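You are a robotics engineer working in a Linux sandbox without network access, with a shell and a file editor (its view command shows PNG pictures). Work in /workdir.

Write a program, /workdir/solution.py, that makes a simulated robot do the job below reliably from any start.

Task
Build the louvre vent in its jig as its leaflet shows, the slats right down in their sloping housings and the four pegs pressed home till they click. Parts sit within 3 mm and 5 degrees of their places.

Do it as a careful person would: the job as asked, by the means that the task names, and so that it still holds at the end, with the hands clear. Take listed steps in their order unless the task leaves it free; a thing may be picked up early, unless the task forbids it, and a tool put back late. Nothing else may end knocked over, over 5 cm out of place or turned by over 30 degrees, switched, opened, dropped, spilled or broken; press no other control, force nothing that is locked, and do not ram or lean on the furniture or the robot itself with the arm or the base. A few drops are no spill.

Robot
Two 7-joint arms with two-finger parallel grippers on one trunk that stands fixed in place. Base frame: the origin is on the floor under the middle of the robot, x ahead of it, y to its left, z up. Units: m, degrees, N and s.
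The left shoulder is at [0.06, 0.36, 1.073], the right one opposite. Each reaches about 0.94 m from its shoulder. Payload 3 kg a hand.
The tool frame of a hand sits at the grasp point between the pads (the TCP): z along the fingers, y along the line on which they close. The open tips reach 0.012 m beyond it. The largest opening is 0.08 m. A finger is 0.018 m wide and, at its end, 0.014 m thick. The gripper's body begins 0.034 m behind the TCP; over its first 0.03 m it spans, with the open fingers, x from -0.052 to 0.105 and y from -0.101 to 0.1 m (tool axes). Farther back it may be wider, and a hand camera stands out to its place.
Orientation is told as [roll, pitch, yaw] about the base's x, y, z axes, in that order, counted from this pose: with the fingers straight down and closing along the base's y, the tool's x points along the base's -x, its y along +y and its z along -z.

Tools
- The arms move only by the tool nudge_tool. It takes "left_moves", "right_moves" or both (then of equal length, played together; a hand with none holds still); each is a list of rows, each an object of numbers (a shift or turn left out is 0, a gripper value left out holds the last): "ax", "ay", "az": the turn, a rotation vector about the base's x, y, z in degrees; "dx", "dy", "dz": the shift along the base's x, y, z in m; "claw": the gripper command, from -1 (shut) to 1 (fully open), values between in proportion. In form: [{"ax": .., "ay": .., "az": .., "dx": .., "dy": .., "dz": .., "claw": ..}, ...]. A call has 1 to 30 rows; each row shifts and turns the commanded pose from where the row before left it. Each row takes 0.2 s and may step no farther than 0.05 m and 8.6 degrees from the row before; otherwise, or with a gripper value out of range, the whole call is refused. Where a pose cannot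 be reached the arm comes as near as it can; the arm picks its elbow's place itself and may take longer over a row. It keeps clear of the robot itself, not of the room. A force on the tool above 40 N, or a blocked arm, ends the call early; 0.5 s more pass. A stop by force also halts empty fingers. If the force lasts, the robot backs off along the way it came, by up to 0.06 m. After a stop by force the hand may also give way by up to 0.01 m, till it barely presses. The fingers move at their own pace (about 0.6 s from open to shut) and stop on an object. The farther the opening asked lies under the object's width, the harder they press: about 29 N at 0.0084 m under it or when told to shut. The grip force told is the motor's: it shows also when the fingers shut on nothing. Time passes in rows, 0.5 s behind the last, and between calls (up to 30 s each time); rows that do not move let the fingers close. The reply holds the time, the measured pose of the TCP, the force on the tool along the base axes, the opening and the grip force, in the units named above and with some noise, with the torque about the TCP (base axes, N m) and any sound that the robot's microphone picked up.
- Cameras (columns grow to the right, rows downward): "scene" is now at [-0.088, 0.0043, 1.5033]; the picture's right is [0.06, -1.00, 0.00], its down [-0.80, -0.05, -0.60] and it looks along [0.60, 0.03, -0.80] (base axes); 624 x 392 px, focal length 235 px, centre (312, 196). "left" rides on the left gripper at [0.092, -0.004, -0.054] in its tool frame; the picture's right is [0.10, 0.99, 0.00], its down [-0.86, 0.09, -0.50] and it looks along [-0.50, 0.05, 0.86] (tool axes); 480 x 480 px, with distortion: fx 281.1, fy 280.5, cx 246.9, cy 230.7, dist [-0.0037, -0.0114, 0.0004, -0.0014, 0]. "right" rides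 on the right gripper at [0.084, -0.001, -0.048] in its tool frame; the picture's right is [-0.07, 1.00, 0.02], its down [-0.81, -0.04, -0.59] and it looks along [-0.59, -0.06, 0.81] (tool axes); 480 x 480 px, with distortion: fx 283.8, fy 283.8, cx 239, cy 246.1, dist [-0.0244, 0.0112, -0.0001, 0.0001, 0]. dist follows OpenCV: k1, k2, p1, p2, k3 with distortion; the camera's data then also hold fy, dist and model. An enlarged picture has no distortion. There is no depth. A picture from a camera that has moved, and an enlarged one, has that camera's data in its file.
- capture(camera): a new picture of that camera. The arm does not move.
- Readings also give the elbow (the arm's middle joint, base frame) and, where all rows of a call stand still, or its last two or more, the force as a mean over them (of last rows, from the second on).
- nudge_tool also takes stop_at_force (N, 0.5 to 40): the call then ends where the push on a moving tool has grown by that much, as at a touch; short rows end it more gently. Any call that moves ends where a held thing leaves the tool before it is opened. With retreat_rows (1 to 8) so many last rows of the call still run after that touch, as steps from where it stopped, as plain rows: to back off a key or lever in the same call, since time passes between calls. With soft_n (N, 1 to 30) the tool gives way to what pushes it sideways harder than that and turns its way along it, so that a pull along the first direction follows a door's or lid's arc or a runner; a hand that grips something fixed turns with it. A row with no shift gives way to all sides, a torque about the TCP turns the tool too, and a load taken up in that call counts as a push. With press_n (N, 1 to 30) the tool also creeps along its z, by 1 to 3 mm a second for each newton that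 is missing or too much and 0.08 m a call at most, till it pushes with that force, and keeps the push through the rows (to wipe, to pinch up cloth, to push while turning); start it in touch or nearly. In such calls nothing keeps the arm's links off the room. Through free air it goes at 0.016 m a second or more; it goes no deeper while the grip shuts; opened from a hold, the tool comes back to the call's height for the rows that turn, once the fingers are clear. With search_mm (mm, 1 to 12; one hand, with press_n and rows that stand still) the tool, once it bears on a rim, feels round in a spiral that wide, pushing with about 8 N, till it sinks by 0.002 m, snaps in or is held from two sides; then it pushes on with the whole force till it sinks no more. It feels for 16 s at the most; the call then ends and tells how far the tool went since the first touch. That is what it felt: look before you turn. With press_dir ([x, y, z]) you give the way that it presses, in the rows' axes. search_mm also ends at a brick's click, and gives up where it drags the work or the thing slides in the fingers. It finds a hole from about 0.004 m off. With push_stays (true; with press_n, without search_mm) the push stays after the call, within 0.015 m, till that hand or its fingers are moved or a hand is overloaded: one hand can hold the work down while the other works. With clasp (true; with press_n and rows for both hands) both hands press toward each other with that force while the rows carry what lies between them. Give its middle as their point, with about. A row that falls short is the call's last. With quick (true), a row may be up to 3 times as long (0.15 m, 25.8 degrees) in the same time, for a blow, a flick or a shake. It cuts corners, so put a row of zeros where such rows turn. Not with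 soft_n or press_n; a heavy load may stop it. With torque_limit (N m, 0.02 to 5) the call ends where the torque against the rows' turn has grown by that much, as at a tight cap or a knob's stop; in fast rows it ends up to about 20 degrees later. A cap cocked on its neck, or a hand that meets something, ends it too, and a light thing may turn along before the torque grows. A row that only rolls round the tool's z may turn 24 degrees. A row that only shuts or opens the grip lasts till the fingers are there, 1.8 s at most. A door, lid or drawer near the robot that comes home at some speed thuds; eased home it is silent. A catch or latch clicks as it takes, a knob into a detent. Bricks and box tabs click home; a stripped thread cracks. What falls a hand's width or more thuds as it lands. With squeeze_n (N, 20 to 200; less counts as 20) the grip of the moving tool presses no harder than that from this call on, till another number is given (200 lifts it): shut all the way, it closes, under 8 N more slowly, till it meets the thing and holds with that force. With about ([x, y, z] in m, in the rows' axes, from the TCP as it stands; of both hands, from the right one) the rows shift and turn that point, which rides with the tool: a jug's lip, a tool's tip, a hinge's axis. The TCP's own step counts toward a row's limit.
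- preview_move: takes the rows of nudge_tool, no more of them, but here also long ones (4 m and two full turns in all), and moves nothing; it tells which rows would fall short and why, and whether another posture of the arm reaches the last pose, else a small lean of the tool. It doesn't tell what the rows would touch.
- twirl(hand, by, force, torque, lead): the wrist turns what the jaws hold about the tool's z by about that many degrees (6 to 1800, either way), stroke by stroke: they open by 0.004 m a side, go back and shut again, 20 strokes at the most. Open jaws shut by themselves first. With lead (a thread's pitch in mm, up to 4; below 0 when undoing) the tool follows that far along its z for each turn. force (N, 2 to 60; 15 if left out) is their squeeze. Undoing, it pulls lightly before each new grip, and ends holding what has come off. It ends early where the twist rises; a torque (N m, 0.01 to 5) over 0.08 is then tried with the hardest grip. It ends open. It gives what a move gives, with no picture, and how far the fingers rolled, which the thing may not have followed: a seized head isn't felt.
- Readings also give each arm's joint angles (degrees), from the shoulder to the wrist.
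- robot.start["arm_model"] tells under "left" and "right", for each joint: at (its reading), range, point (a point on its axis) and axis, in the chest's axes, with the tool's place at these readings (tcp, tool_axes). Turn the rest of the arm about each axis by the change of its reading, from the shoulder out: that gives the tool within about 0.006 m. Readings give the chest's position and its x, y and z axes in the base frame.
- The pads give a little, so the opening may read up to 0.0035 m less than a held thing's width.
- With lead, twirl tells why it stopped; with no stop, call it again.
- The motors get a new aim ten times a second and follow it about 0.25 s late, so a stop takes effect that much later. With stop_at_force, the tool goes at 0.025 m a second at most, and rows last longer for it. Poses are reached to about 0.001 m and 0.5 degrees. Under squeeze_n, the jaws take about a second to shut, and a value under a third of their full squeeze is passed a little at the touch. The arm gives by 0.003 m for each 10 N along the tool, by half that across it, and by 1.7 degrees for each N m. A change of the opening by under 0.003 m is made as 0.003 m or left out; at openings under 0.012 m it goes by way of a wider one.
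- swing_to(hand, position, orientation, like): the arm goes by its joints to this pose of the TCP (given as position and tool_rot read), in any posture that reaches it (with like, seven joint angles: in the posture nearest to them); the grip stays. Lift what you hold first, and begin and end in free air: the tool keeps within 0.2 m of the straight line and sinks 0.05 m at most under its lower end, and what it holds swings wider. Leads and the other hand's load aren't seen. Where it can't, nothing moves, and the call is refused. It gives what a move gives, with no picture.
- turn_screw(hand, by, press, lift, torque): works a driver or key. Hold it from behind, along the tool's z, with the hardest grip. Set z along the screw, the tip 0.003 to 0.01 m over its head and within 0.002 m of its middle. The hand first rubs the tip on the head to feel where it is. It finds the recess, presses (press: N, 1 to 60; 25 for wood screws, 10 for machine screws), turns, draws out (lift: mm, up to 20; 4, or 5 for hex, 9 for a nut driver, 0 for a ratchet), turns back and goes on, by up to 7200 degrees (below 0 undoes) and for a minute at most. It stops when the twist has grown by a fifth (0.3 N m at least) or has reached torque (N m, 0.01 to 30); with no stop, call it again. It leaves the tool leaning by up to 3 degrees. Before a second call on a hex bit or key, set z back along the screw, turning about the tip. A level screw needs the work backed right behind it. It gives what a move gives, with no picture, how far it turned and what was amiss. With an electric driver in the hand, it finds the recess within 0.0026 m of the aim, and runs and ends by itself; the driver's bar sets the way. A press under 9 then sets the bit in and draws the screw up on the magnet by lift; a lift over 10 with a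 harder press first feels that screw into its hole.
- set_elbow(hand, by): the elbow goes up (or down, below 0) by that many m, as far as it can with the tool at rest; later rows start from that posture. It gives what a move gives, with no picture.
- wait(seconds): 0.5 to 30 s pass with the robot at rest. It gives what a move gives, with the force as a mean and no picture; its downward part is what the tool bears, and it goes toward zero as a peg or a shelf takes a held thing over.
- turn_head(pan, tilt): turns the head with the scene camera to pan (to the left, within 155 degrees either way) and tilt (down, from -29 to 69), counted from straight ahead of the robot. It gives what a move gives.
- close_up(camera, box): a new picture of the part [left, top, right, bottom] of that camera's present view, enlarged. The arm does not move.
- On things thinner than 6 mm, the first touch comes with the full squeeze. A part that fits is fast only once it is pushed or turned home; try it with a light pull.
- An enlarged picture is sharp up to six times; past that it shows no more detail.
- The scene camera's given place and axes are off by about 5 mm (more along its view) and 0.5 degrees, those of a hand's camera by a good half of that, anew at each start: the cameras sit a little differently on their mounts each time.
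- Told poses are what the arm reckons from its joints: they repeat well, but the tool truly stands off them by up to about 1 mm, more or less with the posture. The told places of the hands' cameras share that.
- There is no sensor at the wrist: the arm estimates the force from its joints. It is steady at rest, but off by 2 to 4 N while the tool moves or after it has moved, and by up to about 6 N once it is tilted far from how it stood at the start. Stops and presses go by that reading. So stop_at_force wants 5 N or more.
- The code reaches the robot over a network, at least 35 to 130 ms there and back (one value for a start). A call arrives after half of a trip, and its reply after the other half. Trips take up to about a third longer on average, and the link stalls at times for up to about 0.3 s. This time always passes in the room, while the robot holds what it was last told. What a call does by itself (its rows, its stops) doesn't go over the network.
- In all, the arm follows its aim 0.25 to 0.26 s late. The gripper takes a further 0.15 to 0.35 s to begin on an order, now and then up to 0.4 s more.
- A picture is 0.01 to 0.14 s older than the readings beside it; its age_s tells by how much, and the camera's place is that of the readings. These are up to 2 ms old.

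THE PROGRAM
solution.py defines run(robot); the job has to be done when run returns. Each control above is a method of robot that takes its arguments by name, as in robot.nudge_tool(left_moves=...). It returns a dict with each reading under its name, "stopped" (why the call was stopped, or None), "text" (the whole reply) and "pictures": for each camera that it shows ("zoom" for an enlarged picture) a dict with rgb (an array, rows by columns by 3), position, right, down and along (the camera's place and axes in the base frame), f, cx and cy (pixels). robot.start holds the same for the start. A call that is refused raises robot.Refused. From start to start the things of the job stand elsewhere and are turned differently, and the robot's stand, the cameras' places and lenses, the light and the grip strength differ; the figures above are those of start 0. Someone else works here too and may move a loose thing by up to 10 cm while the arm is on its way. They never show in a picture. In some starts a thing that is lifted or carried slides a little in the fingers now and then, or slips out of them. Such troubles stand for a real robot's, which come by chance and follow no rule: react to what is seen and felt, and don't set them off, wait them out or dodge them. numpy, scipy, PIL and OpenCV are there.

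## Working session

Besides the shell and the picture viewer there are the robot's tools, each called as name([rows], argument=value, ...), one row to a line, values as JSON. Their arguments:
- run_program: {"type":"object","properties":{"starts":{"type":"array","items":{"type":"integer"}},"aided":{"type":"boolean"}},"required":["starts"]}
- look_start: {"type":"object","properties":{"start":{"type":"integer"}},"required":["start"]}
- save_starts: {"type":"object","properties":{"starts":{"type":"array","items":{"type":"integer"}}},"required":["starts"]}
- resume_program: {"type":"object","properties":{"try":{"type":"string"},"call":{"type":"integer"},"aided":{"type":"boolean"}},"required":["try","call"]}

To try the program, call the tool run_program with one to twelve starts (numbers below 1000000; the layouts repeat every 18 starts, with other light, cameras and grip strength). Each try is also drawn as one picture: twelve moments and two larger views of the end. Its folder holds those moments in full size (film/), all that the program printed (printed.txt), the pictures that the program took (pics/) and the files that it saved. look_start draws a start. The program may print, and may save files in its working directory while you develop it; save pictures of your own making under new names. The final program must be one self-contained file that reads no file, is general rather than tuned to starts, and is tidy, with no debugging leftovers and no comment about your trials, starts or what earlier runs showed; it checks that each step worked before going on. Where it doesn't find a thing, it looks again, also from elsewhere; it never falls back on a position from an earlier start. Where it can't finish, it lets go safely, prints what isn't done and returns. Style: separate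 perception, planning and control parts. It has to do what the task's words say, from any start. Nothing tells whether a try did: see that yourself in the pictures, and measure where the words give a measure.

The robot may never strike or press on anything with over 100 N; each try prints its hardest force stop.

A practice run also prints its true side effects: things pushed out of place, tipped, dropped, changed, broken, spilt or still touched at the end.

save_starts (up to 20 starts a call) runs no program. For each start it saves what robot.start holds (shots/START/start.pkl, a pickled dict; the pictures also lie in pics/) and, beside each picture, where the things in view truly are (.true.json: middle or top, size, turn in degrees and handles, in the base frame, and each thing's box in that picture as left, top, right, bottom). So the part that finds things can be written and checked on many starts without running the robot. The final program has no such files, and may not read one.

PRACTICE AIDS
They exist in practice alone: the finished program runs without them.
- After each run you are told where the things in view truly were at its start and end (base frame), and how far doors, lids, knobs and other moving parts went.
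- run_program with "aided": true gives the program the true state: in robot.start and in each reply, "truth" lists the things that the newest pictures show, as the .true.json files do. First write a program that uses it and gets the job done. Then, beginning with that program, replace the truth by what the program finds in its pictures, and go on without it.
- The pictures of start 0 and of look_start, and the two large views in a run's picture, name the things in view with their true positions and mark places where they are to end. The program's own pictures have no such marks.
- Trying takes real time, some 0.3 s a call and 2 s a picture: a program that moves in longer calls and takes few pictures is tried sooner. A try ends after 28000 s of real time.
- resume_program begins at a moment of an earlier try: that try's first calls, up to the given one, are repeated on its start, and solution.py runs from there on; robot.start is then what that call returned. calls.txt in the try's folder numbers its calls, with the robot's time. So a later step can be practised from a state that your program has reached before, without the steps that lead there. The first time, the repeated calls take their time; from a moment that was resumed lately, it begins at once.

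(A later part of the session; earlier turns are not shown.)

run_program(starts=[7206,7207,7208,7209,7210,7211,7212,7213,7214,7215,7216,7217])

```text
start 7206: the program ran to its end; ended at 992 s after 632 calls; force stops 1, the hardest at 40 N; side effects: none; picture: runs/061_start7206/film.png
truly, at the start (base frame, m): left stile middle [0.413, 0.106, 0.736], turned -26.0 degrees; lapped rail middle [0.4, -0.08, 0.736], turned 11.0 degrees; right stile middle [0.308, 0.181, 0.736], turned 0.0 degrees; lapped rail middle [0.622, -0.091, 0.736], turned 4.0 degrees; cedar slat middle [0.793, 0.052, 0.739], turned -4.0 degrees; cedar slat middle [0.801, 0.112, 0.739], turned -6.0 degrees; cedar slat middle [0.799, 0.139, 0.739], turned -4.0 degrees; cedar slat middle [0.801, 0.183, 0.739], turned -4.0 degrees; oak peg middle [0.741, 0.021, 0.721], turned 163.0 degrees; oak peg middle [0.786, -0.064, 0.721], turned 79.0 degrees; oak peg middle [0.819, -0.107, 0.721], turned 32.0 degrees; oak peg middle [0.856, -0.056, 0.721], turned -148.0 degrees; louvre vent leaflet middle [0.595, 0.32, 0.849], turned -4.0 degrees; manifold leaflet middle [0.609, 0.542, 0.849], turned 176.0 degrees
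truly, at the end (base frame, m): left stile middle [0.511, 0.107, 0.748], turned -4.0 degrees; lapped rail middle [0.575, 0.012, 0.748], turned -4.0 degrees; right stile middle [0.651, 0.098, 0.748], turned -4.0 degrees; lapped rail middle [0.587, 0.193, 0.748], turned -4.0 degrees; cedar slat middle [0.584, 0.153, 0.751], turned -4.0 degrees; cedar slat middle [0.583, 0.119, 0.751], turned -4.0 degrees; cedar slat middle [0.579, 0.085, 0.751], turned -4.0 degrees; cedar slat middle [0.577, 0.052, 0.751], turned 176.0 degrees; oak peg middle [0.645, 0.008, 0.757], turned -78.0 degrees; oak peg middle [0.657, 0.188, 0.757], turned -62.0 degrees; oak peg middle [0.516, 0.198, 0.757], turned -156.0 degrees; oak peg middle [0.505, 0.017, 0.757], turned -79.0 degrees
Setback: the fingers met something on their way to the rail.
The louvre vent is built.

start 7207: the program ran to its end; ended at 1111 s after 681 calls; force stops 0; side effects: none; picture: runs/061_start7207/film.png
truly, at the start (base frame, m): left stile middle [0.453, 0.11, 0.735], turned 168.0 degrees; lapped rail middle [0.363, -0.067, 0.735], turned -32.0 degrees; right stile middle [0.341, 0.161, 0.735], turned 177.0 degrees; lapped rail middle [0.662, -0.082, 0.735], turned 178.0 degrees; cedar slat middle [0.816, 0.061, 0.739], turned -2.0 degrees; cedar slat middle [0.818, 0.123, 0.739], turned -4.0 degrees; cedar slat middle [0.819, 0.149, 0.739], turned -2.0 degrees; cedar slat middle [0.821, 0.193, 0.739], turned -2.0 degrees; oak peg middle [0.682, -0.037, 0.721], turned -107.0 degrees; oak peg middle [0.742, -0.032, 0.721], turned 89.0 degrees; oak peg middle [0.812, -0.075, 0.721], turned -91.0 degrees; louvre vent leaflet middle [0.61, 0.323, 0.85], turned -2.0 degrees;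 manifold leaflet middle [0.618, 0.546, 0.85], turned 178.0 degrees; brass bathroom bolt middle [0.925, -0.043, 0.737], turned -14.0 degrees
truly, at the end (base frame, m): left stile middle [0.532, 0.108, 0.747], turned -2.0 degrees; lapped rail middle [0.6, 0.014, 0.747], turned -2.0 degrees; right stile middle [0.674, 0.102, 0.748], turned -2.0 degrees; lapped rail middle [0.606, 0.196, 0.747], turned 178.0 degrees; cedar slat middle [0.604, 0.155, 0.75], turned -2.0 degrees; cedar slat middle [0.601, 0.088, 0.75], turned -2.0 degrees; cedar slat middle [0.604, 0.122, 0.75], turned -2.0 degrees; cedar slat middle [0.601, 0.054, 0.75], turned -2.0 degrees; oak peg middle [0.529, 0.016, 0.757], turned -51.0 degrees; oak peg middle [0.671, 0.011, 0.757], turned -63.0 degrees; oak peg middle [0.677, 0.194, 0.757], turned -81.0 degrees
The louvre vent is built.

start 7208: the program ran to its end; ended at 1001 s after 657 calls; force stops 0; side effects: none; picture: runs/061_start7208/film.png
truly, at the start (base frame, m): left stile middle [0.521, -0.013, 0.741], turned -47.0 degrees; lapped rail middle [0.476, -0.107, 0.741], turned 44.0 degrees; right stile middle [0.535, 0.135, 0.741], turned 146.0 degrees; lapped rail middle [0.588, -0.214, 0.741], turned -46.0 degrees; cedar slat middle [0.779, -0.284, 0.744], turned -48.0 degrees; cedar slat middle [0.812, -0.248, 0.744], turned -57.0 degrees; cedar slat middle [0.84, -0.229, 0.744], turned -48.0 degrees; cedar slat middle [0.87, -0.202, 0.744], turned -48.0 degrees; oak peg middle [0.614, -0.377, 0.727], turned -111.0 degrees; oak peg middle [0.868, -0.402, 0.727], turned -100.0 degrees; oak peg middle [0.714, -0.462, 0.727], turned -177.0 degrees; oak peg middle [0.761, -0.417, 0.727], turned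 -117.0 degrees; louvre vent leaflet middle [0.838, 0.028, 0.854], turned -48.0 degrees; brass bathroom bolt middle [0.797, -0.45, 0.744], turned -48.0 degrees; manifold leaflet middle [0.986, 0.193, 0.854], turned 132.0 degrees; silver tubular latch middle [0.855, -0.543, 0.745], turned -37.0 degrees
truly, at the end (base frame, m): left stile middle [0.614, -0.054, 0.752], turned -48.0 degrees; lapped rail middle [0.595, -0.16, 0.752], turned -48.0 degrees; right stile middle [0.702, -0.152, 0.752], turned -48.0 degrees; lapped rail middle [0.721, -0.046, 0.752], turned -48.0 degrees; cedar slat middle [0.692, -0.071, 0.755], turned -48.0 degrees; cedar slat middle [0.67, -0.093, 0.755], turned -48.0 degrees; cedar slat middle [0.647, -0.114, 0.755], turned 132.0 degrees; cedar slat middle [0.623, -0.135, 0.755], turned 132.0 degrees; oak peg middle [0.765, -0.095, 0.761], turned -97.0 degrees; oak peg middle [0.551, -0.111, 0.761], turned 92.0 degrees; oak peg middle [0.639, -0.209, 0.761], turned -47.0 degrees; oak peg middle [0.677, 0.002, 0.761], turned 141.0 degrees
Setback: the slat did not come to rest on the stiles.
The louvre vent is built.

start 7209: the program ran to its end; ended at 930 s after 594 calls; force stops 0; side effects: none; picture: runs/061_start7209/film.png
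truly, at the start (base frame, m): left stile middle [0.427, 0.223, 0.74], turned 11.0 degrees; lapped rail middle [0.389, 0.083, 0.74], turned -17.0 degrees; right stile middle [0.272, 0.269, 0.74], turned -161.0 degrees; lapped rail middle [0.584, 0.073, 0.74], turned -18.0 degrees; cedar slat middle [0.773, 0.228, 0.744], turned 2.0 degrees; cedar slat middle [0.772, 0.274, 0.744], turned 2.0 degrees; cedar slat middle [0.77, 0.32, 0.744], turned 2.0 degrees; cedar slat middle [0.769, 0.366, 0.744], turned 2.0 degrees; oak peg middle [0.687, 0.118, 0.725], turned -143.0 degrees; oak peg middle [0.733, 0.063, 0.725], turned -84.0 degrees; oak peg middle [0.835, 0.094, 0.725], turned -73.0 degrees; oak peg middle [0.808, 0.192, 0.725], turned -70.0 degrees; louvre vent leaflet middle [0.55, 0.479, 0.851], turned 2.0 degrees; manifold leaflet middle [0.552, 0.706, 0.851], turned 179.0 degrees
truly, at the end (base frame, m): left stile middle [0.484, 0.258, 0.753], turned 2.0 degrees; lapped rail middle [0.555, 0.355, 0.753], turned 2.0 degrees; right stile middle [0.631, 0.263, 0.753], turned 2.0 degrees; lapped rail middle [0.56, 0.166, 0.753], turned 2.0 degrees; cedar slat middle [0.555, 0.313, 0.756], turned 2.0 degrees; cedar slat middle [0.556, 0.278, 0.756], turned 2.0 degrees; cedar slat middle [0.558, 0.243, 0.756], turned 2.0 degrees; cedar slat middle [0.558, 0.208, 0.756], turned 2.0 degrees; oak peg middle [0.481, 0.353, 0.762], turned -14.0 degrees; oak peg middle [0.628, 0.358, 0.762], turned -69.0 degrees; oak peg middle [0.487, 0.163, 0.762], turned -47.0 degrees; oak peg middle [0.634, 0.169, 0.762], turned 24.0 degrees
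The louvre vent is built.

start 7210: the program ran to its end; ended at 1414 s after 866 calls; force stops 0; side effects: none; picture: runs/061_start7210/film.png
truly, at the start (base frame, m): left stile middle [0.461, 0.021, 0.746], turned -44.0 degrees; lapped rail middle [0.42, -0.187, 0.746], turned 176.0 degrees; right stile middle [0.367, 0.013, 0.746], turned 146.0 degrees; lapped rail middle [0.688, -0.153, 0.746], turned -128.0 degrees; cedar slat middle [0.749, -0.25, 0.75], turned -37.0 degrees; cedar slat middle [0.772, -0.215, 0.75], turned -36.0 degrees; cedar slat middle [0.8, -0.182, 0.75], turned -37.0 degrees; cedar slat middle [0.825, -0.148, 0.75], turned -37.0 degrees; oak peg middle [0.55, -0.272, 0.732], turned 97.0 degrees; oak peg middle [0.6, -0.334, 0.732], turned -142.0 degrees; oak peg middle [0.693, -0.405, 0.732], turned -167.0 degrees; oak peg middle [0.766, -0.302, 0.732], turned -150.0 degrees; louvre vent leaflet middle [0.727, 0.081, 0.85], turned -37.0 degrees; manifold leaflet middle [0.856, 0.261, 0.85], turned 146.0 degrees; brass bathroom bolt middle [0.801, -0.407, 0.749], turned -37.0 degrees
truly, at the end (base frame, m): left stile middle [0.542, -0.055, 0.758], turned -37.0 degrees; lapped rail middle [0.649, -0.025, 0.758], turned -37.0 degrees; right stile middle [0.651, -0.135, 0.758], turned -36.0 degrees; lapped rail middle [0.545, -0.165, 0.758], turned -37.0 degrees; cedar slat middle [0.626, -0.056, 0.761], turned -36.0 degrees; cedar slat middle [0.607, -0.082, 0.761], turned -36.0 degrees; cedar slat middle [0.587, -0.108, 0.761], turned 144.0 degrees; cedar slat middle [0.568, -0.134, 0.761], turned 144.0 degrees; oak peg middle [0.703, -0.065, 0.767], turned -55.0 degrees; oak peg middle [0.599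, -0.205, 0.767], turned -47.0 degrees; oak peg middle [0.594, 0.015, 0.767], turned -177.0 degrees; oak peg middle [0.491, -0.125, 0.767], turned -57.0 degrees
Setback: the right arm was stopped on its way: stopped (right hand): the held thing left the tool; the commanded pose is now the measured one.
Setback: the back rail is not found in its seat.
Setback: the back rail does not go in.
Setback: the front rail still stands 2.8 mm proud.
The louvre vent is built.

start 7211: the program ran to its end; ended at 944 s after 586 calls; force stops 0; side effects: none; picture: runs/061_start7211/film.png
truly, at the start (base frame, m): left stile middle [0.426, 0.06, 0.73], turned 37.0 degrees; lapped rail middle [0.431, -0.082, 0.73], turned -6.0 degrees; right stile middle [0.324, 0.007, 0.73], turned 2.0 degrees; lapped rail middle [0.61, -0.052, 0.73], turned 16.0 degrees; cedar slat middle [0.808, 0.06, 0.733], turned -2.0 degrees; cedar slat middle [0.81, 0.101, 0.733], turned -2.0 degrees; cedar slat middle [0.811, 0.142, 0.733], turned -2.0 degrees; cedar slat middle [0.813, 0.182, 0.733], turned -2.0 degrees; oak peg middle [0.733, -0.07, 0.717], turned -162.0 degrees; oak peg middle [0.788, -0.081, 0.717], turned -178.0 degrees; oak peg middle [0.862, -0.106, 0.717], turned -102.0 degrees; oak peg middle [0.86, 0.031, 0.717], turned 89.0 degrees; louvre vent leaflet middle [0.565, 0.325, 0.838], turned -3.0 degrees; manifold leaflet middle [0.608, 0.542, 0.838], turned 175.0 degrees
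truly, at the end (base frame, m): left stile middle [0.529, 0.102, 0.742], turned -2.0 degrees; lapped rail middle [0.592, 0.016, 0.741], turned -2.0 degrees; right stile middle [0.66, 0.097, 0.742], turned -2.0 degrees; lapped rail middle [0.597, 0.184, 0.741], turned -2.0 degrees; cedar slat middle [0.594, 0.084, 0.744], turned -2.0 degrees; cedar slat middle [0.593, 0.053, 0.744], turned 178.0 degrees; cedar slat middle [0.595, 0.115, 0.744], turned -2.0 degrees; cedar slat middle [0.595, 0.146, 0.744], turned -2.0 degrees; oak peg middle [0.663, 0.182, 0.75], turned -81.0 degrees; oak peg middle [0.532, 0.186, 0.75], turned -140.0 degrees; oak peg middle [0.527, 0.018, 0.75], turned -17.0 degrees; oak peg middle [0.657, 0.013, 0.75], turned 146.0 degrees
The louvre vent is built.

start 7212: the program ran to its end; ended at 973 s after 606 calls; force stops 0; side effects: none; picture: runs/061_start7212/film.png
truly, at the start (base frame, m): left stile middle [0.494, 0.265, 0.739], turned -176.0 degrees; lapped rail middle [0.363, 0.169, 0.739], turned -79.0 degrees; right stile middle [0.417, 0.238, 0.739], turned 16.0 degrees; lapped rail middle [0.599, 0.1, 0.739], turned 22.0 degrees; cedar slat middle [0.825, 0.226, 0.738], turned 0.0 degrees; cedar slat middle [0.821, 0.291, 0.743], turned 4.0 degrees; cedar slat middle [0.825, 0.336, 0.743], turned 3.0 degrees; cedar slat middle [0.823, 0.381, 0.743], turned 3.0 degrees; oak peg middle [0.882, 0.087, 0.724], turned -34.0 degrees; oak peg middle [0.736, 0.098, 0.724], turned 150.0 degrees; oak peg middle [0.862, 0.151, 0.724], turned -81.0 degrees; louvre vent leaflet middle [0.613, 0.494, 0.854], turned 4.0 degrees; manifold leaflet middle [0.588, 0.713, 0.854], turned -177.0 degrees
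truly, at the end (base frame, m): left stile middle [0.542, 0.268, 0.752], turned 3.0 degrees; lapped rail middle [0.619, 0.18, 0.752], turned 3.0 degrees; right stile middle [0.685, 0.276, 0.752], turned 3.0 degrees; lapped rail middle [0.609, 0.365, 0.752], turned 3.0 degrees; cedar slat middle [0.614, 0.255, 0.754], turned 3.0 degrees; cedar slat middle [0.61, 0.323, 0.754], turned 3.0 degrees; cedar slat middle [0.613, 0.289, 0.754], turned 3.0 degrees; cedar slat middle [0.616, 0.221, 0.754], turned 3.0 degrees; oak peg middle [0.547, 0.176, 0.762], turned -38.0 degrees; oak peg middle [0.537, 0.361, 0.761], turned -106.0 degrees
Setback: the peg is not where it was seen.
The louvre vent is built.

start 7213: the program ran to its end; ended at 954 s after 606 calls; force stops 1, the hardest at 40 N; side effects: none; picture: runs/061_start7213/film.png
truly, at the start (base frame, m): left stile middle [0.394, 0.278, 0.736], turned -11.0 degrees; lapped rail middle [0.462, 0.01, 0.736], turned -29.0 degrees; right stile middle [0.46, 0.165, 0.736], turned -32.0 degrees; lapped rail middle [0.644, -0.031, 0.736], turned -9.0 degrees; cedar slat middle [0.827, 0.1, 0.74], turned -7.0 degrees; cedar slat middle [0.827, 0.131, 0.74], turned -7.0 degrees; cedar slat middle [0.837, 0.191, 0.74], turned -7.0 degrees; cedar slat middle [0.846, 0.218, 0.74], turned -6.0 degrees; oak peg middle [0.645, 0.006, 0.721], turned -11.0 degrees; oak peg middle [0.703, 0.01, 0.721], turned -96.0 degrees; oak peg middle [0.847, -0.033, 0.721], turned 14.0 degrees; oak peg middle [0.8, -0.001, 0.721], turned 14.0 degrees; louvre vent leaflet middle [0.643, 0.381, 0.841], turned -7.0 degrees; manifold leaflet middle [0.669, 0.602, 0.841], turned 173.0 degrees
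truly, at the end (base frame, m): left stile middle [0.545, 0.172, 0.749], turned -7.0 degrees; lapped rail middle [0.629, 0.257, 0.749], turned -7.0 degrees; right stile middle [0.691, 0.155, 0.749], turned -7.0 degrees; lapped rail middle [0.607, 0.07, 0.749], turned -7.0 degrees; cedar slat middle [0.619, 0.18, 0.752], turned -7.0 degrees; cedar slat middle [0.624, 0.215, 0.752], turned -7.0 degrees; cedar slat middle [0.616, 0.146, 0.752], turned -7.0 degrees; cedar slat middle [0.611, 0.111, 0.752], turned -7.0 degrees; oak peg middle [0.68, 0.061, 0.758], turned 35.0 degrees; oak peg middle [0.556, 0.265, 0.758], turned -130.0 degrees; oak peg middle [0.701, 0.248, 0.758], turned -90.0 degrees; oak peg middle [0.535, 0.078, 0.758], turned -18.0 degrees
Setback: the peg is not where it was seen.
The louvre vent is built.

start 7214: the program ran to its end; ended at 1010 s after 621 calls; force stops 0; side effects: none; picture: runs/061_start7214/film.png
truly, at the start (base frame, m): left stile middle [0.318, 0.177, 0.731], turned 12.0 degrees; lapped rail middle [0.476, -0.06, 0.731], turned -23.0 degrees; right stile middle [0.467, 0.102, 0.731], turned 172.0 degrees; lapped rail middle [0.702, -0.007, 0.731], turned -95.0 degrees; cedar slat middle [0.801, 0.084, 0.734], turned -6.0 degrees; cedar slat middle [0.803, 0.127, 0.734], turned -4.0 degrees; cedar slat middle [0.81, 0.152, 0.734], turned -3.0 degrees; cedar slat middle [0.807, 0.196, 0.734], turned -3.0 degrees; oak peg middle [0.622, -0.043, 0.716], turned -11.0 degrees; oak peg middle [0.792, -0.043, 0.716], turned 167.0 degrees; oak peg middle [0.747, -0.064, 0.716], turned 167.0 degrees; oak peg middle [0.855, -0.038, 0.716], turned -161.0 degrees; louvre vent leaflet middle [0.623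, 0.327, 0.838], turned -4.0 degrees; manifold leaflet middle [0.617, 0.554, 0.838], turned 177.0 degrees; brass bathroom bolt middle [0.936, -0.035, 0.732], turned -3.0 degrees
truly, at the end (base frame, m): left stile middle [0.524, 0.117, 0.743], turned -3.0 degrees; lapped rail middle [0.598, 0.203, 0.743], turned -3.0 degrees; right stile middle [0.662, 0.11, 0.743], turned -3.0 degrees; lapped rail middle [0.588, 0.024, 0.743], turned -3.0 degrees; cedar slat middle [0.595, 0.163, 0.745], turned -3.0 degrees; cedar slat middle [0.593, 0.097, 0.745], turned -3.0 degrees; cedar slat middle [0.594, 0.13, 0.745], turned -3.0 degrees; cedar slat middle [0.59, 0.063, 0.745], turned -3.0 degrees; oak peg middle [0.658, 0.02, 0.752], turned -54.0 degrees; oak peg middle [0.519, 0.028, 0.752], turned -105.0 degrees
Setback: the left stile is not where it was seen.
The louvre vent is built.

start 7215: the program ran to its end; ended at 1077 s after 656 calls; force stops 0; side effects: none; picture: runs/061_start7215/film.png
truly, at the start (base frame, m): left stile middle [0.388, -0.006, 0.738], turned -178.0 degrees; lapped rail middle [0.434, -0.057, 0.738], turned 87.0 degrees; right stile middle [0.275, 0.057, 0.738], turned 8.0 degrees; lapped rail middle [0.56, -0.088, 0.738], turned 21.0 degrees; cedar slat middle [0.772, 0.086, 0.741], turned 6.0 degrees; cedar slat middle [0.767, 0.131, 0.741], turned 6.0 degrees; cedar slat middle [0.763, 0.175, 0.741], turned 6.0 degrees; cedar slat middle [0.759, 0.22, 0.741], turned 6.0 degrees; oak peg middle [0.594, -0.026, 0.723], turned 175.0 degrees; oak peg middle [0.676, -0.021, 0.723], turned -97.0 degrees; oak peg middle [0.763, -0.051, 0.723], turned -149.0 degrees; oak peg middle [0.849, -0.059, 0.723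], turned 28.0 degrees; louvre vent leaflet middle [0.537, 0.319, 0.852], turned 6.0 degrees; manifold leaflet middle [0.523, 0.549, 0.852], turned -176.0 degrees; brass bathroom bolt middle [0.915, 0.008, 0.739], turned 6.0 degrees
truly, at the end (base frame, m): left stile middle [0.482, 0.096, 0.75], turned 6.0 degrees; lapped rail middle [0.563, 0.011, 0.75], turned 5.0 degrees; right stile middle [0.625, 0.11, 0.75], turned 6.0 degrees; lapped rail middle [0.545, 0.195, 0.75], turned 5.0 degrees; cedar slat middle [0.548, 0.154, 0.753], turned 5.0 degrees; cedar slat middle [0.552, 0.12, 0.753], turned 5.0 degrees; cedar slat middle [0.556, 0.085, 0.753], turned 5.0 degrees; cedar slat middle [0.559, 0.051, 0.753], turned -175.0 degrees; oak peg middle [0.492, 0.004, 0.76], turned 51.0 degrees; oak peg middle [0.473, 0.188, 0.76], turned -50.0 degrees; oak peg middle [0.616, 0.202, 0.76], turned -63.0 degrees; oak peg middle [0.634, 0.018, 0.76], turned -65.0 degrees
Setback: the right stile is not where it was seen.
The louvre vent is built.

start 7216: the program ran to its end; ended at 890 s after 597 calls; force stops 0; side effects: none; picture: runs/061_start7216/film.png
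truly, at the start (base frame, m): left stile middle [0.446, 0.162, 0.748], turned -170.0 degrees; lapped rail middle [0.37, -0.001, 0.748], turned 19.0 degrees; right stile middle [0.336, 0.152, 0.748], turned 171.0 degrees; lapped rail middle [0.617, 0.036, 0.748], turned 3.0 degrees; cedar slat middle [0.78, 0.216, 0.751], turned 9.0 degrees; cedar slat middle [0.773, 0.26, 0.751], turned 9.0 degrees; cedar slat middle [0.766, 0.305, 0.751], turned 9.0 degrees; cedar slat middle [0.759, 0.35, 0.751], turned 9.0 degrees; oak peg middle [0.78, 0.118, 0.733], turned 92.0 degrees; oak peg middle [0.701, 0.182, 0.733], turned -17.0 degrees; oak peg middle [0.811, 0.153, 0.755], turned 9.0 degrees; oak peg middle [0.763, 0.049, 0.733], turned -96.0 degrees; louvre vent leaflet middle [0.528, 0.437, 0.859], turned 9.0 degrees; manifold leaflet middle [0.491, 0.658, 0.859], turned -172.0 degrees; brass bathroom bolt middle [0.928, 0.146, 0.749], turned 9.0 degrees; brass thumbturn middle [0.896, 0.34, 0.747], turned -42.0 degrees
truly, at the end (base frame, m): left stile middle [0.49, 0.209, 0.76], turned 9.0 degrees; lapped rail middle [0.548, 0.314, 0.76], turned 9.0 degrees; right stile middle [0.634, 0.232, 0.76], turned 9.0 degrees; lapped rail middle [0.577, 0.128, 0.76], turned 9.0 degrees; cedar slat middle [0.559, 0.238, 0.763], turned 9.0 degrees; cedar slat middle [0.554, 0.272, 0.763], turned 9.0 degrees; cedar slat middle [0.566, 0.203, 0.763], turned 9.0 degrees; cedar slat middle [0.571, 0.169, 0.763], turned 9.0 degrees; oak peg middle [0.505, 0.117, 0.77], turned -40.0 degrees; oak peg middle [0.649, 0.139, 0.77], turned -100.0 degrees; oak peg middle [0.62, 0.325, 0.77], turned 68.0 degrees; oak peg middle [0.476, 0.302, 0.77], turned -99.0 degrees
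The louvre vent is built.

start 7217: the program ran to its end; ended at 938 s after 596 calls; force stops 1, the hardest at 40 N; side effects: none; picture: runs/061_start7217/film.png
truly, at the start (base frame, m): left stile middle [0.434, 0.165, 0.75], turned -26.0 degrees; lapped rail middle [0.493, -0.004, 0.75], turned 180.0 degrees; right stile middle [0.331, 0.156, 0.75], turned -7.0 degrees; lapped rail middle [0.472, 0.123, 0.75], turned 65.0 degrees; cedar slat middle [0.802, 0.065, 0.753], turned -10.0 degrees; cedar slat middle [0.811, 0.124, 0.753], turned -9.0 degrees; cedar slat middle [0.817, 0.149, 0.753], turned -10.0 degrees; cedar slat middle [0.824, 0.191, 0.753], turned -10.0 degrees; oak peg middle [0.713, -0.055, 0.736], turned -66.0 degrees; oak peg middle [0.796, 0.039, 0.736], turned -102.0 degrees; oak peg middle [0.74, -0.021, 0.736], turned -69.0 degrees; oak peg middle [0.823, -0.103, 0.736], turned -128.0 degrees; louvre vent leaflet middle [0.634, 0.352, 0.865], turned -10.0 degrees; manifold leaflet middle [0.669, 0.573, 0.865], turned 170.0 degrees; brass bathroom bolt middle [0.899, -0.057, 0.753], turned -24.0 degrees
truly, at the end (base frame, m): left stile middle [0.529, 0.149, 0.762], turned -10.0 degrees; lapped rail middle [0.612, 0.223, 0.762], turned 170.0 degrees; right stile middle [0.663, 0.124, 0.762], turned -10.0 degrees; lapped rail middle [0.58, 0.05, 0.762], turned -10.0 degrees; cedar slat middle [0.604, 0.184, 0.764], turned -10.0 degrees; cedar slat middle [0.599, 0.152, 0.764], turned -10.0 degrees; cedar slat middle [0.593, 0.12, 0.764], turned 170.0 degrees; cedar slat middle [0.588, 0.088, 0.764], turned 170.0 degrees; oak peg middle [0.513, 0.062, 0.77], turned -52.0 degrees; oak peg middle [0.648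, 0.038, 0.77], turned -103.0 degrees; louvre vent leaflet middle [0.634, 0.352, 0.865], turned -10.0 degrees
Setback: the right stile is not where it was seen.
The louvre vent is built.
```

```bash
cd /workdir && cmp solution.py runs/solution_061.py && python3 dev/pegcheck.py 061_start7207:0.535,0.199,0.768 061_start7212:0.691,0.184,0.772 061_start7212:0.680,0.369,0.772 061_start7214:0.528,0.206,0.763 061_start7214:0.667,0.199,0.763 061_start7217:0.678,0.211,0.781 061_start7217:0.544,0.235,0.781; ls runs | tail -20
```

```text
061_start7210
061_start7211
061_start7212
061_start7213
061_start7214
061_start7215
061_start7216
061_start7217
solution_057.py
solution_058.py
solution_061.py
src_029
src_042
src_047
src_055
src_056
src_057
src_058
src_060
src_061
```

View /workdir/pics/a.png

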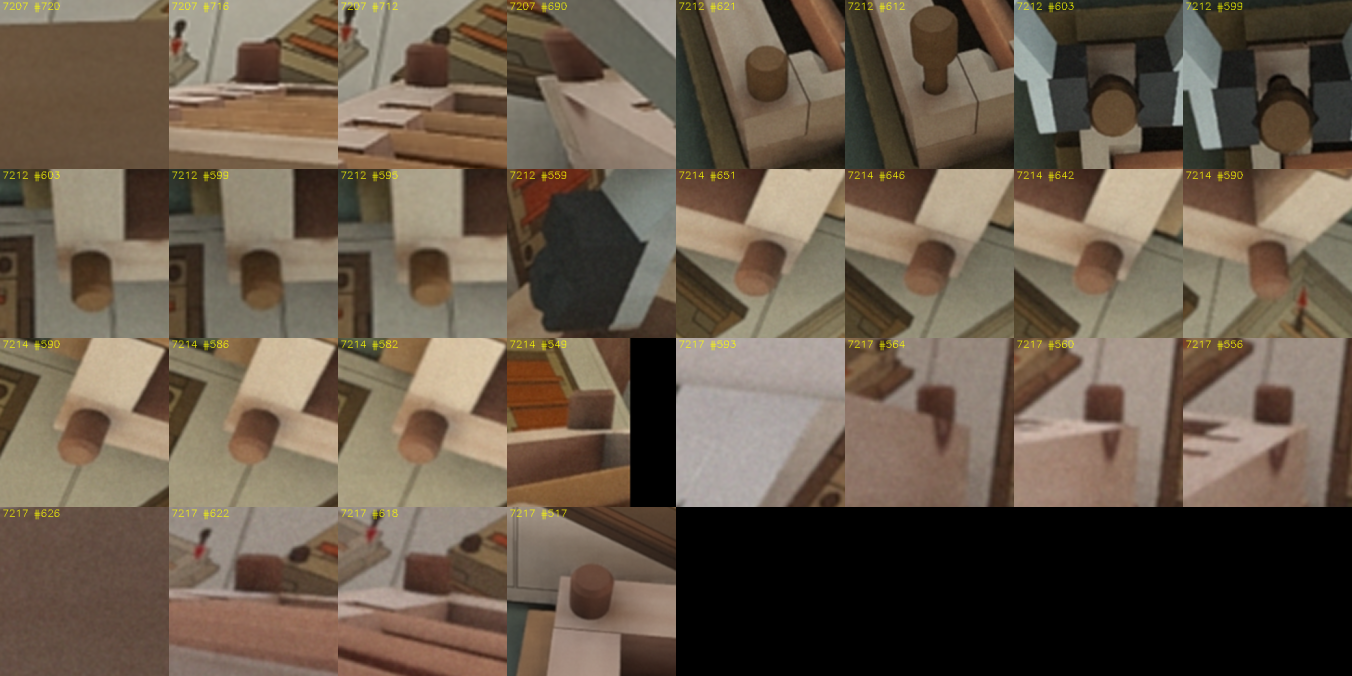

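```bash
cd /workdir && cat dev/pegcheck.py; ls runs/061_start7207 runs/061_start7207/film | head -60
```

```text
"""pegcheck run start x,y,z ... : newest hand pictures that show the given point, cropped round it"""
import sys, json, glob, numpy as np, cv2
rows=[]
for arg in sys.argv[1:]:
    run, p = arg.split(':'); p=np.array(eval(p), float)
    tiles=[]
    for f in sorted(glob.glob(f'/workdir/runs/{run}/pics/*.json'), key=lambda f:-int(f.split('/')[-1].split('_')[0])):
        if 'true' in f: continue
        c=json.load(open(f)); d=p-np.array(c['position']); z=d@c['along']
        if z<.03 or z>.3: continue
        u=c['cx']+c['f']*(d@c['right'])/z; v=c['cy']+c['f']*(d@c['down'])/z
        im=cv2.imread(f[:-5]+'.png'); h,w=im.shape[:2]
        if not (20<u<w-20 and 20<v<h-20): continue
        r=c['f']*.03/z; s=130/r
        t=cv2.warpAffine(im, np.array([[-s,0,130+s*u],[0,-s,130+s*v]]), (260,260), flags=cv2.INTER_CUBIC)
        cv2.putText(t, run.split('start')[1]+' #'+f.split('/')[-1].split('_')[0], (3,14),0,.5,(0,255,255),1)
        tiles.append(t)
        if len(tiles)==4: break
    rows.append(np.hstack(tiles+[np.zeros((260,260,3),np.uint8)]*(4-len(tiles))))
rows+=[rows[0]*0]*(len(rows)%2); cv2.imwrite("/workdir/pics/a.png", cv2.resize(np.vstack([np.hstack(rows[i:i+2]) for i in range(0,len(rows),2)]),None,fx=.65,fy=.65,interpolation=cv2.INTER_AREA))
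runs/061_start7207:
calls.txt
film
film.png
pics
printed.txt
solution.py

runs/061_start7207/film:
00_0s.png
01_44s.png
02_88s.png
03_129s.png
04_185s.png
05_261s.png
06_360s.png
07_500s.png
08_693s.png
09_813s.png
10_955s.png
11_1111s.png
```

```bash
cd /workdir && cat runs/061_start7217/printed.txt | tail -30; ls runs/061_start7217/pics | grep png | tail -30; python3 - <<'E'
import cv2, glob, numpy as np
t=[]
for n in (556,560,564):
    f=glob.glob(f'runs/061_start7217/pics/{n}_*.png')[0]
    t.append(cv2.resize(cv2.imread(f)[::-1,::-1],(640,640),interpolation=cv2.INTER_CUBIC))
cv2.imwrite('pics/a.png',np.hstack(t))
E
grep -n -i click runs/061_start7217/calls.txt | tail
```

```text
Setback: the right stile is not where it was seen.
The louvre vent is built.
439_zoom.png
449_zoom.png
453_zoom.png
458_zoom.png
466_zoom.png
476_zoom.png
480_zoom.png
492_zoom.png
496_zoom.png
500_zoom.png
508_zoom.png
517_zoom.png
521_zoom.png
531_zoom.png
540_zoom.png
543_zoom.png
556_zoom.png
560_zoom.png
564_zoom.png
571_zoom.png
580_zoom.png
584_zoom.png
593_zoom.png
602_zoom.png
605_zoom.png
618_zoom.png
622_zoom.png
626_zoom.png
633_zoom.png
642_zoom.png
```

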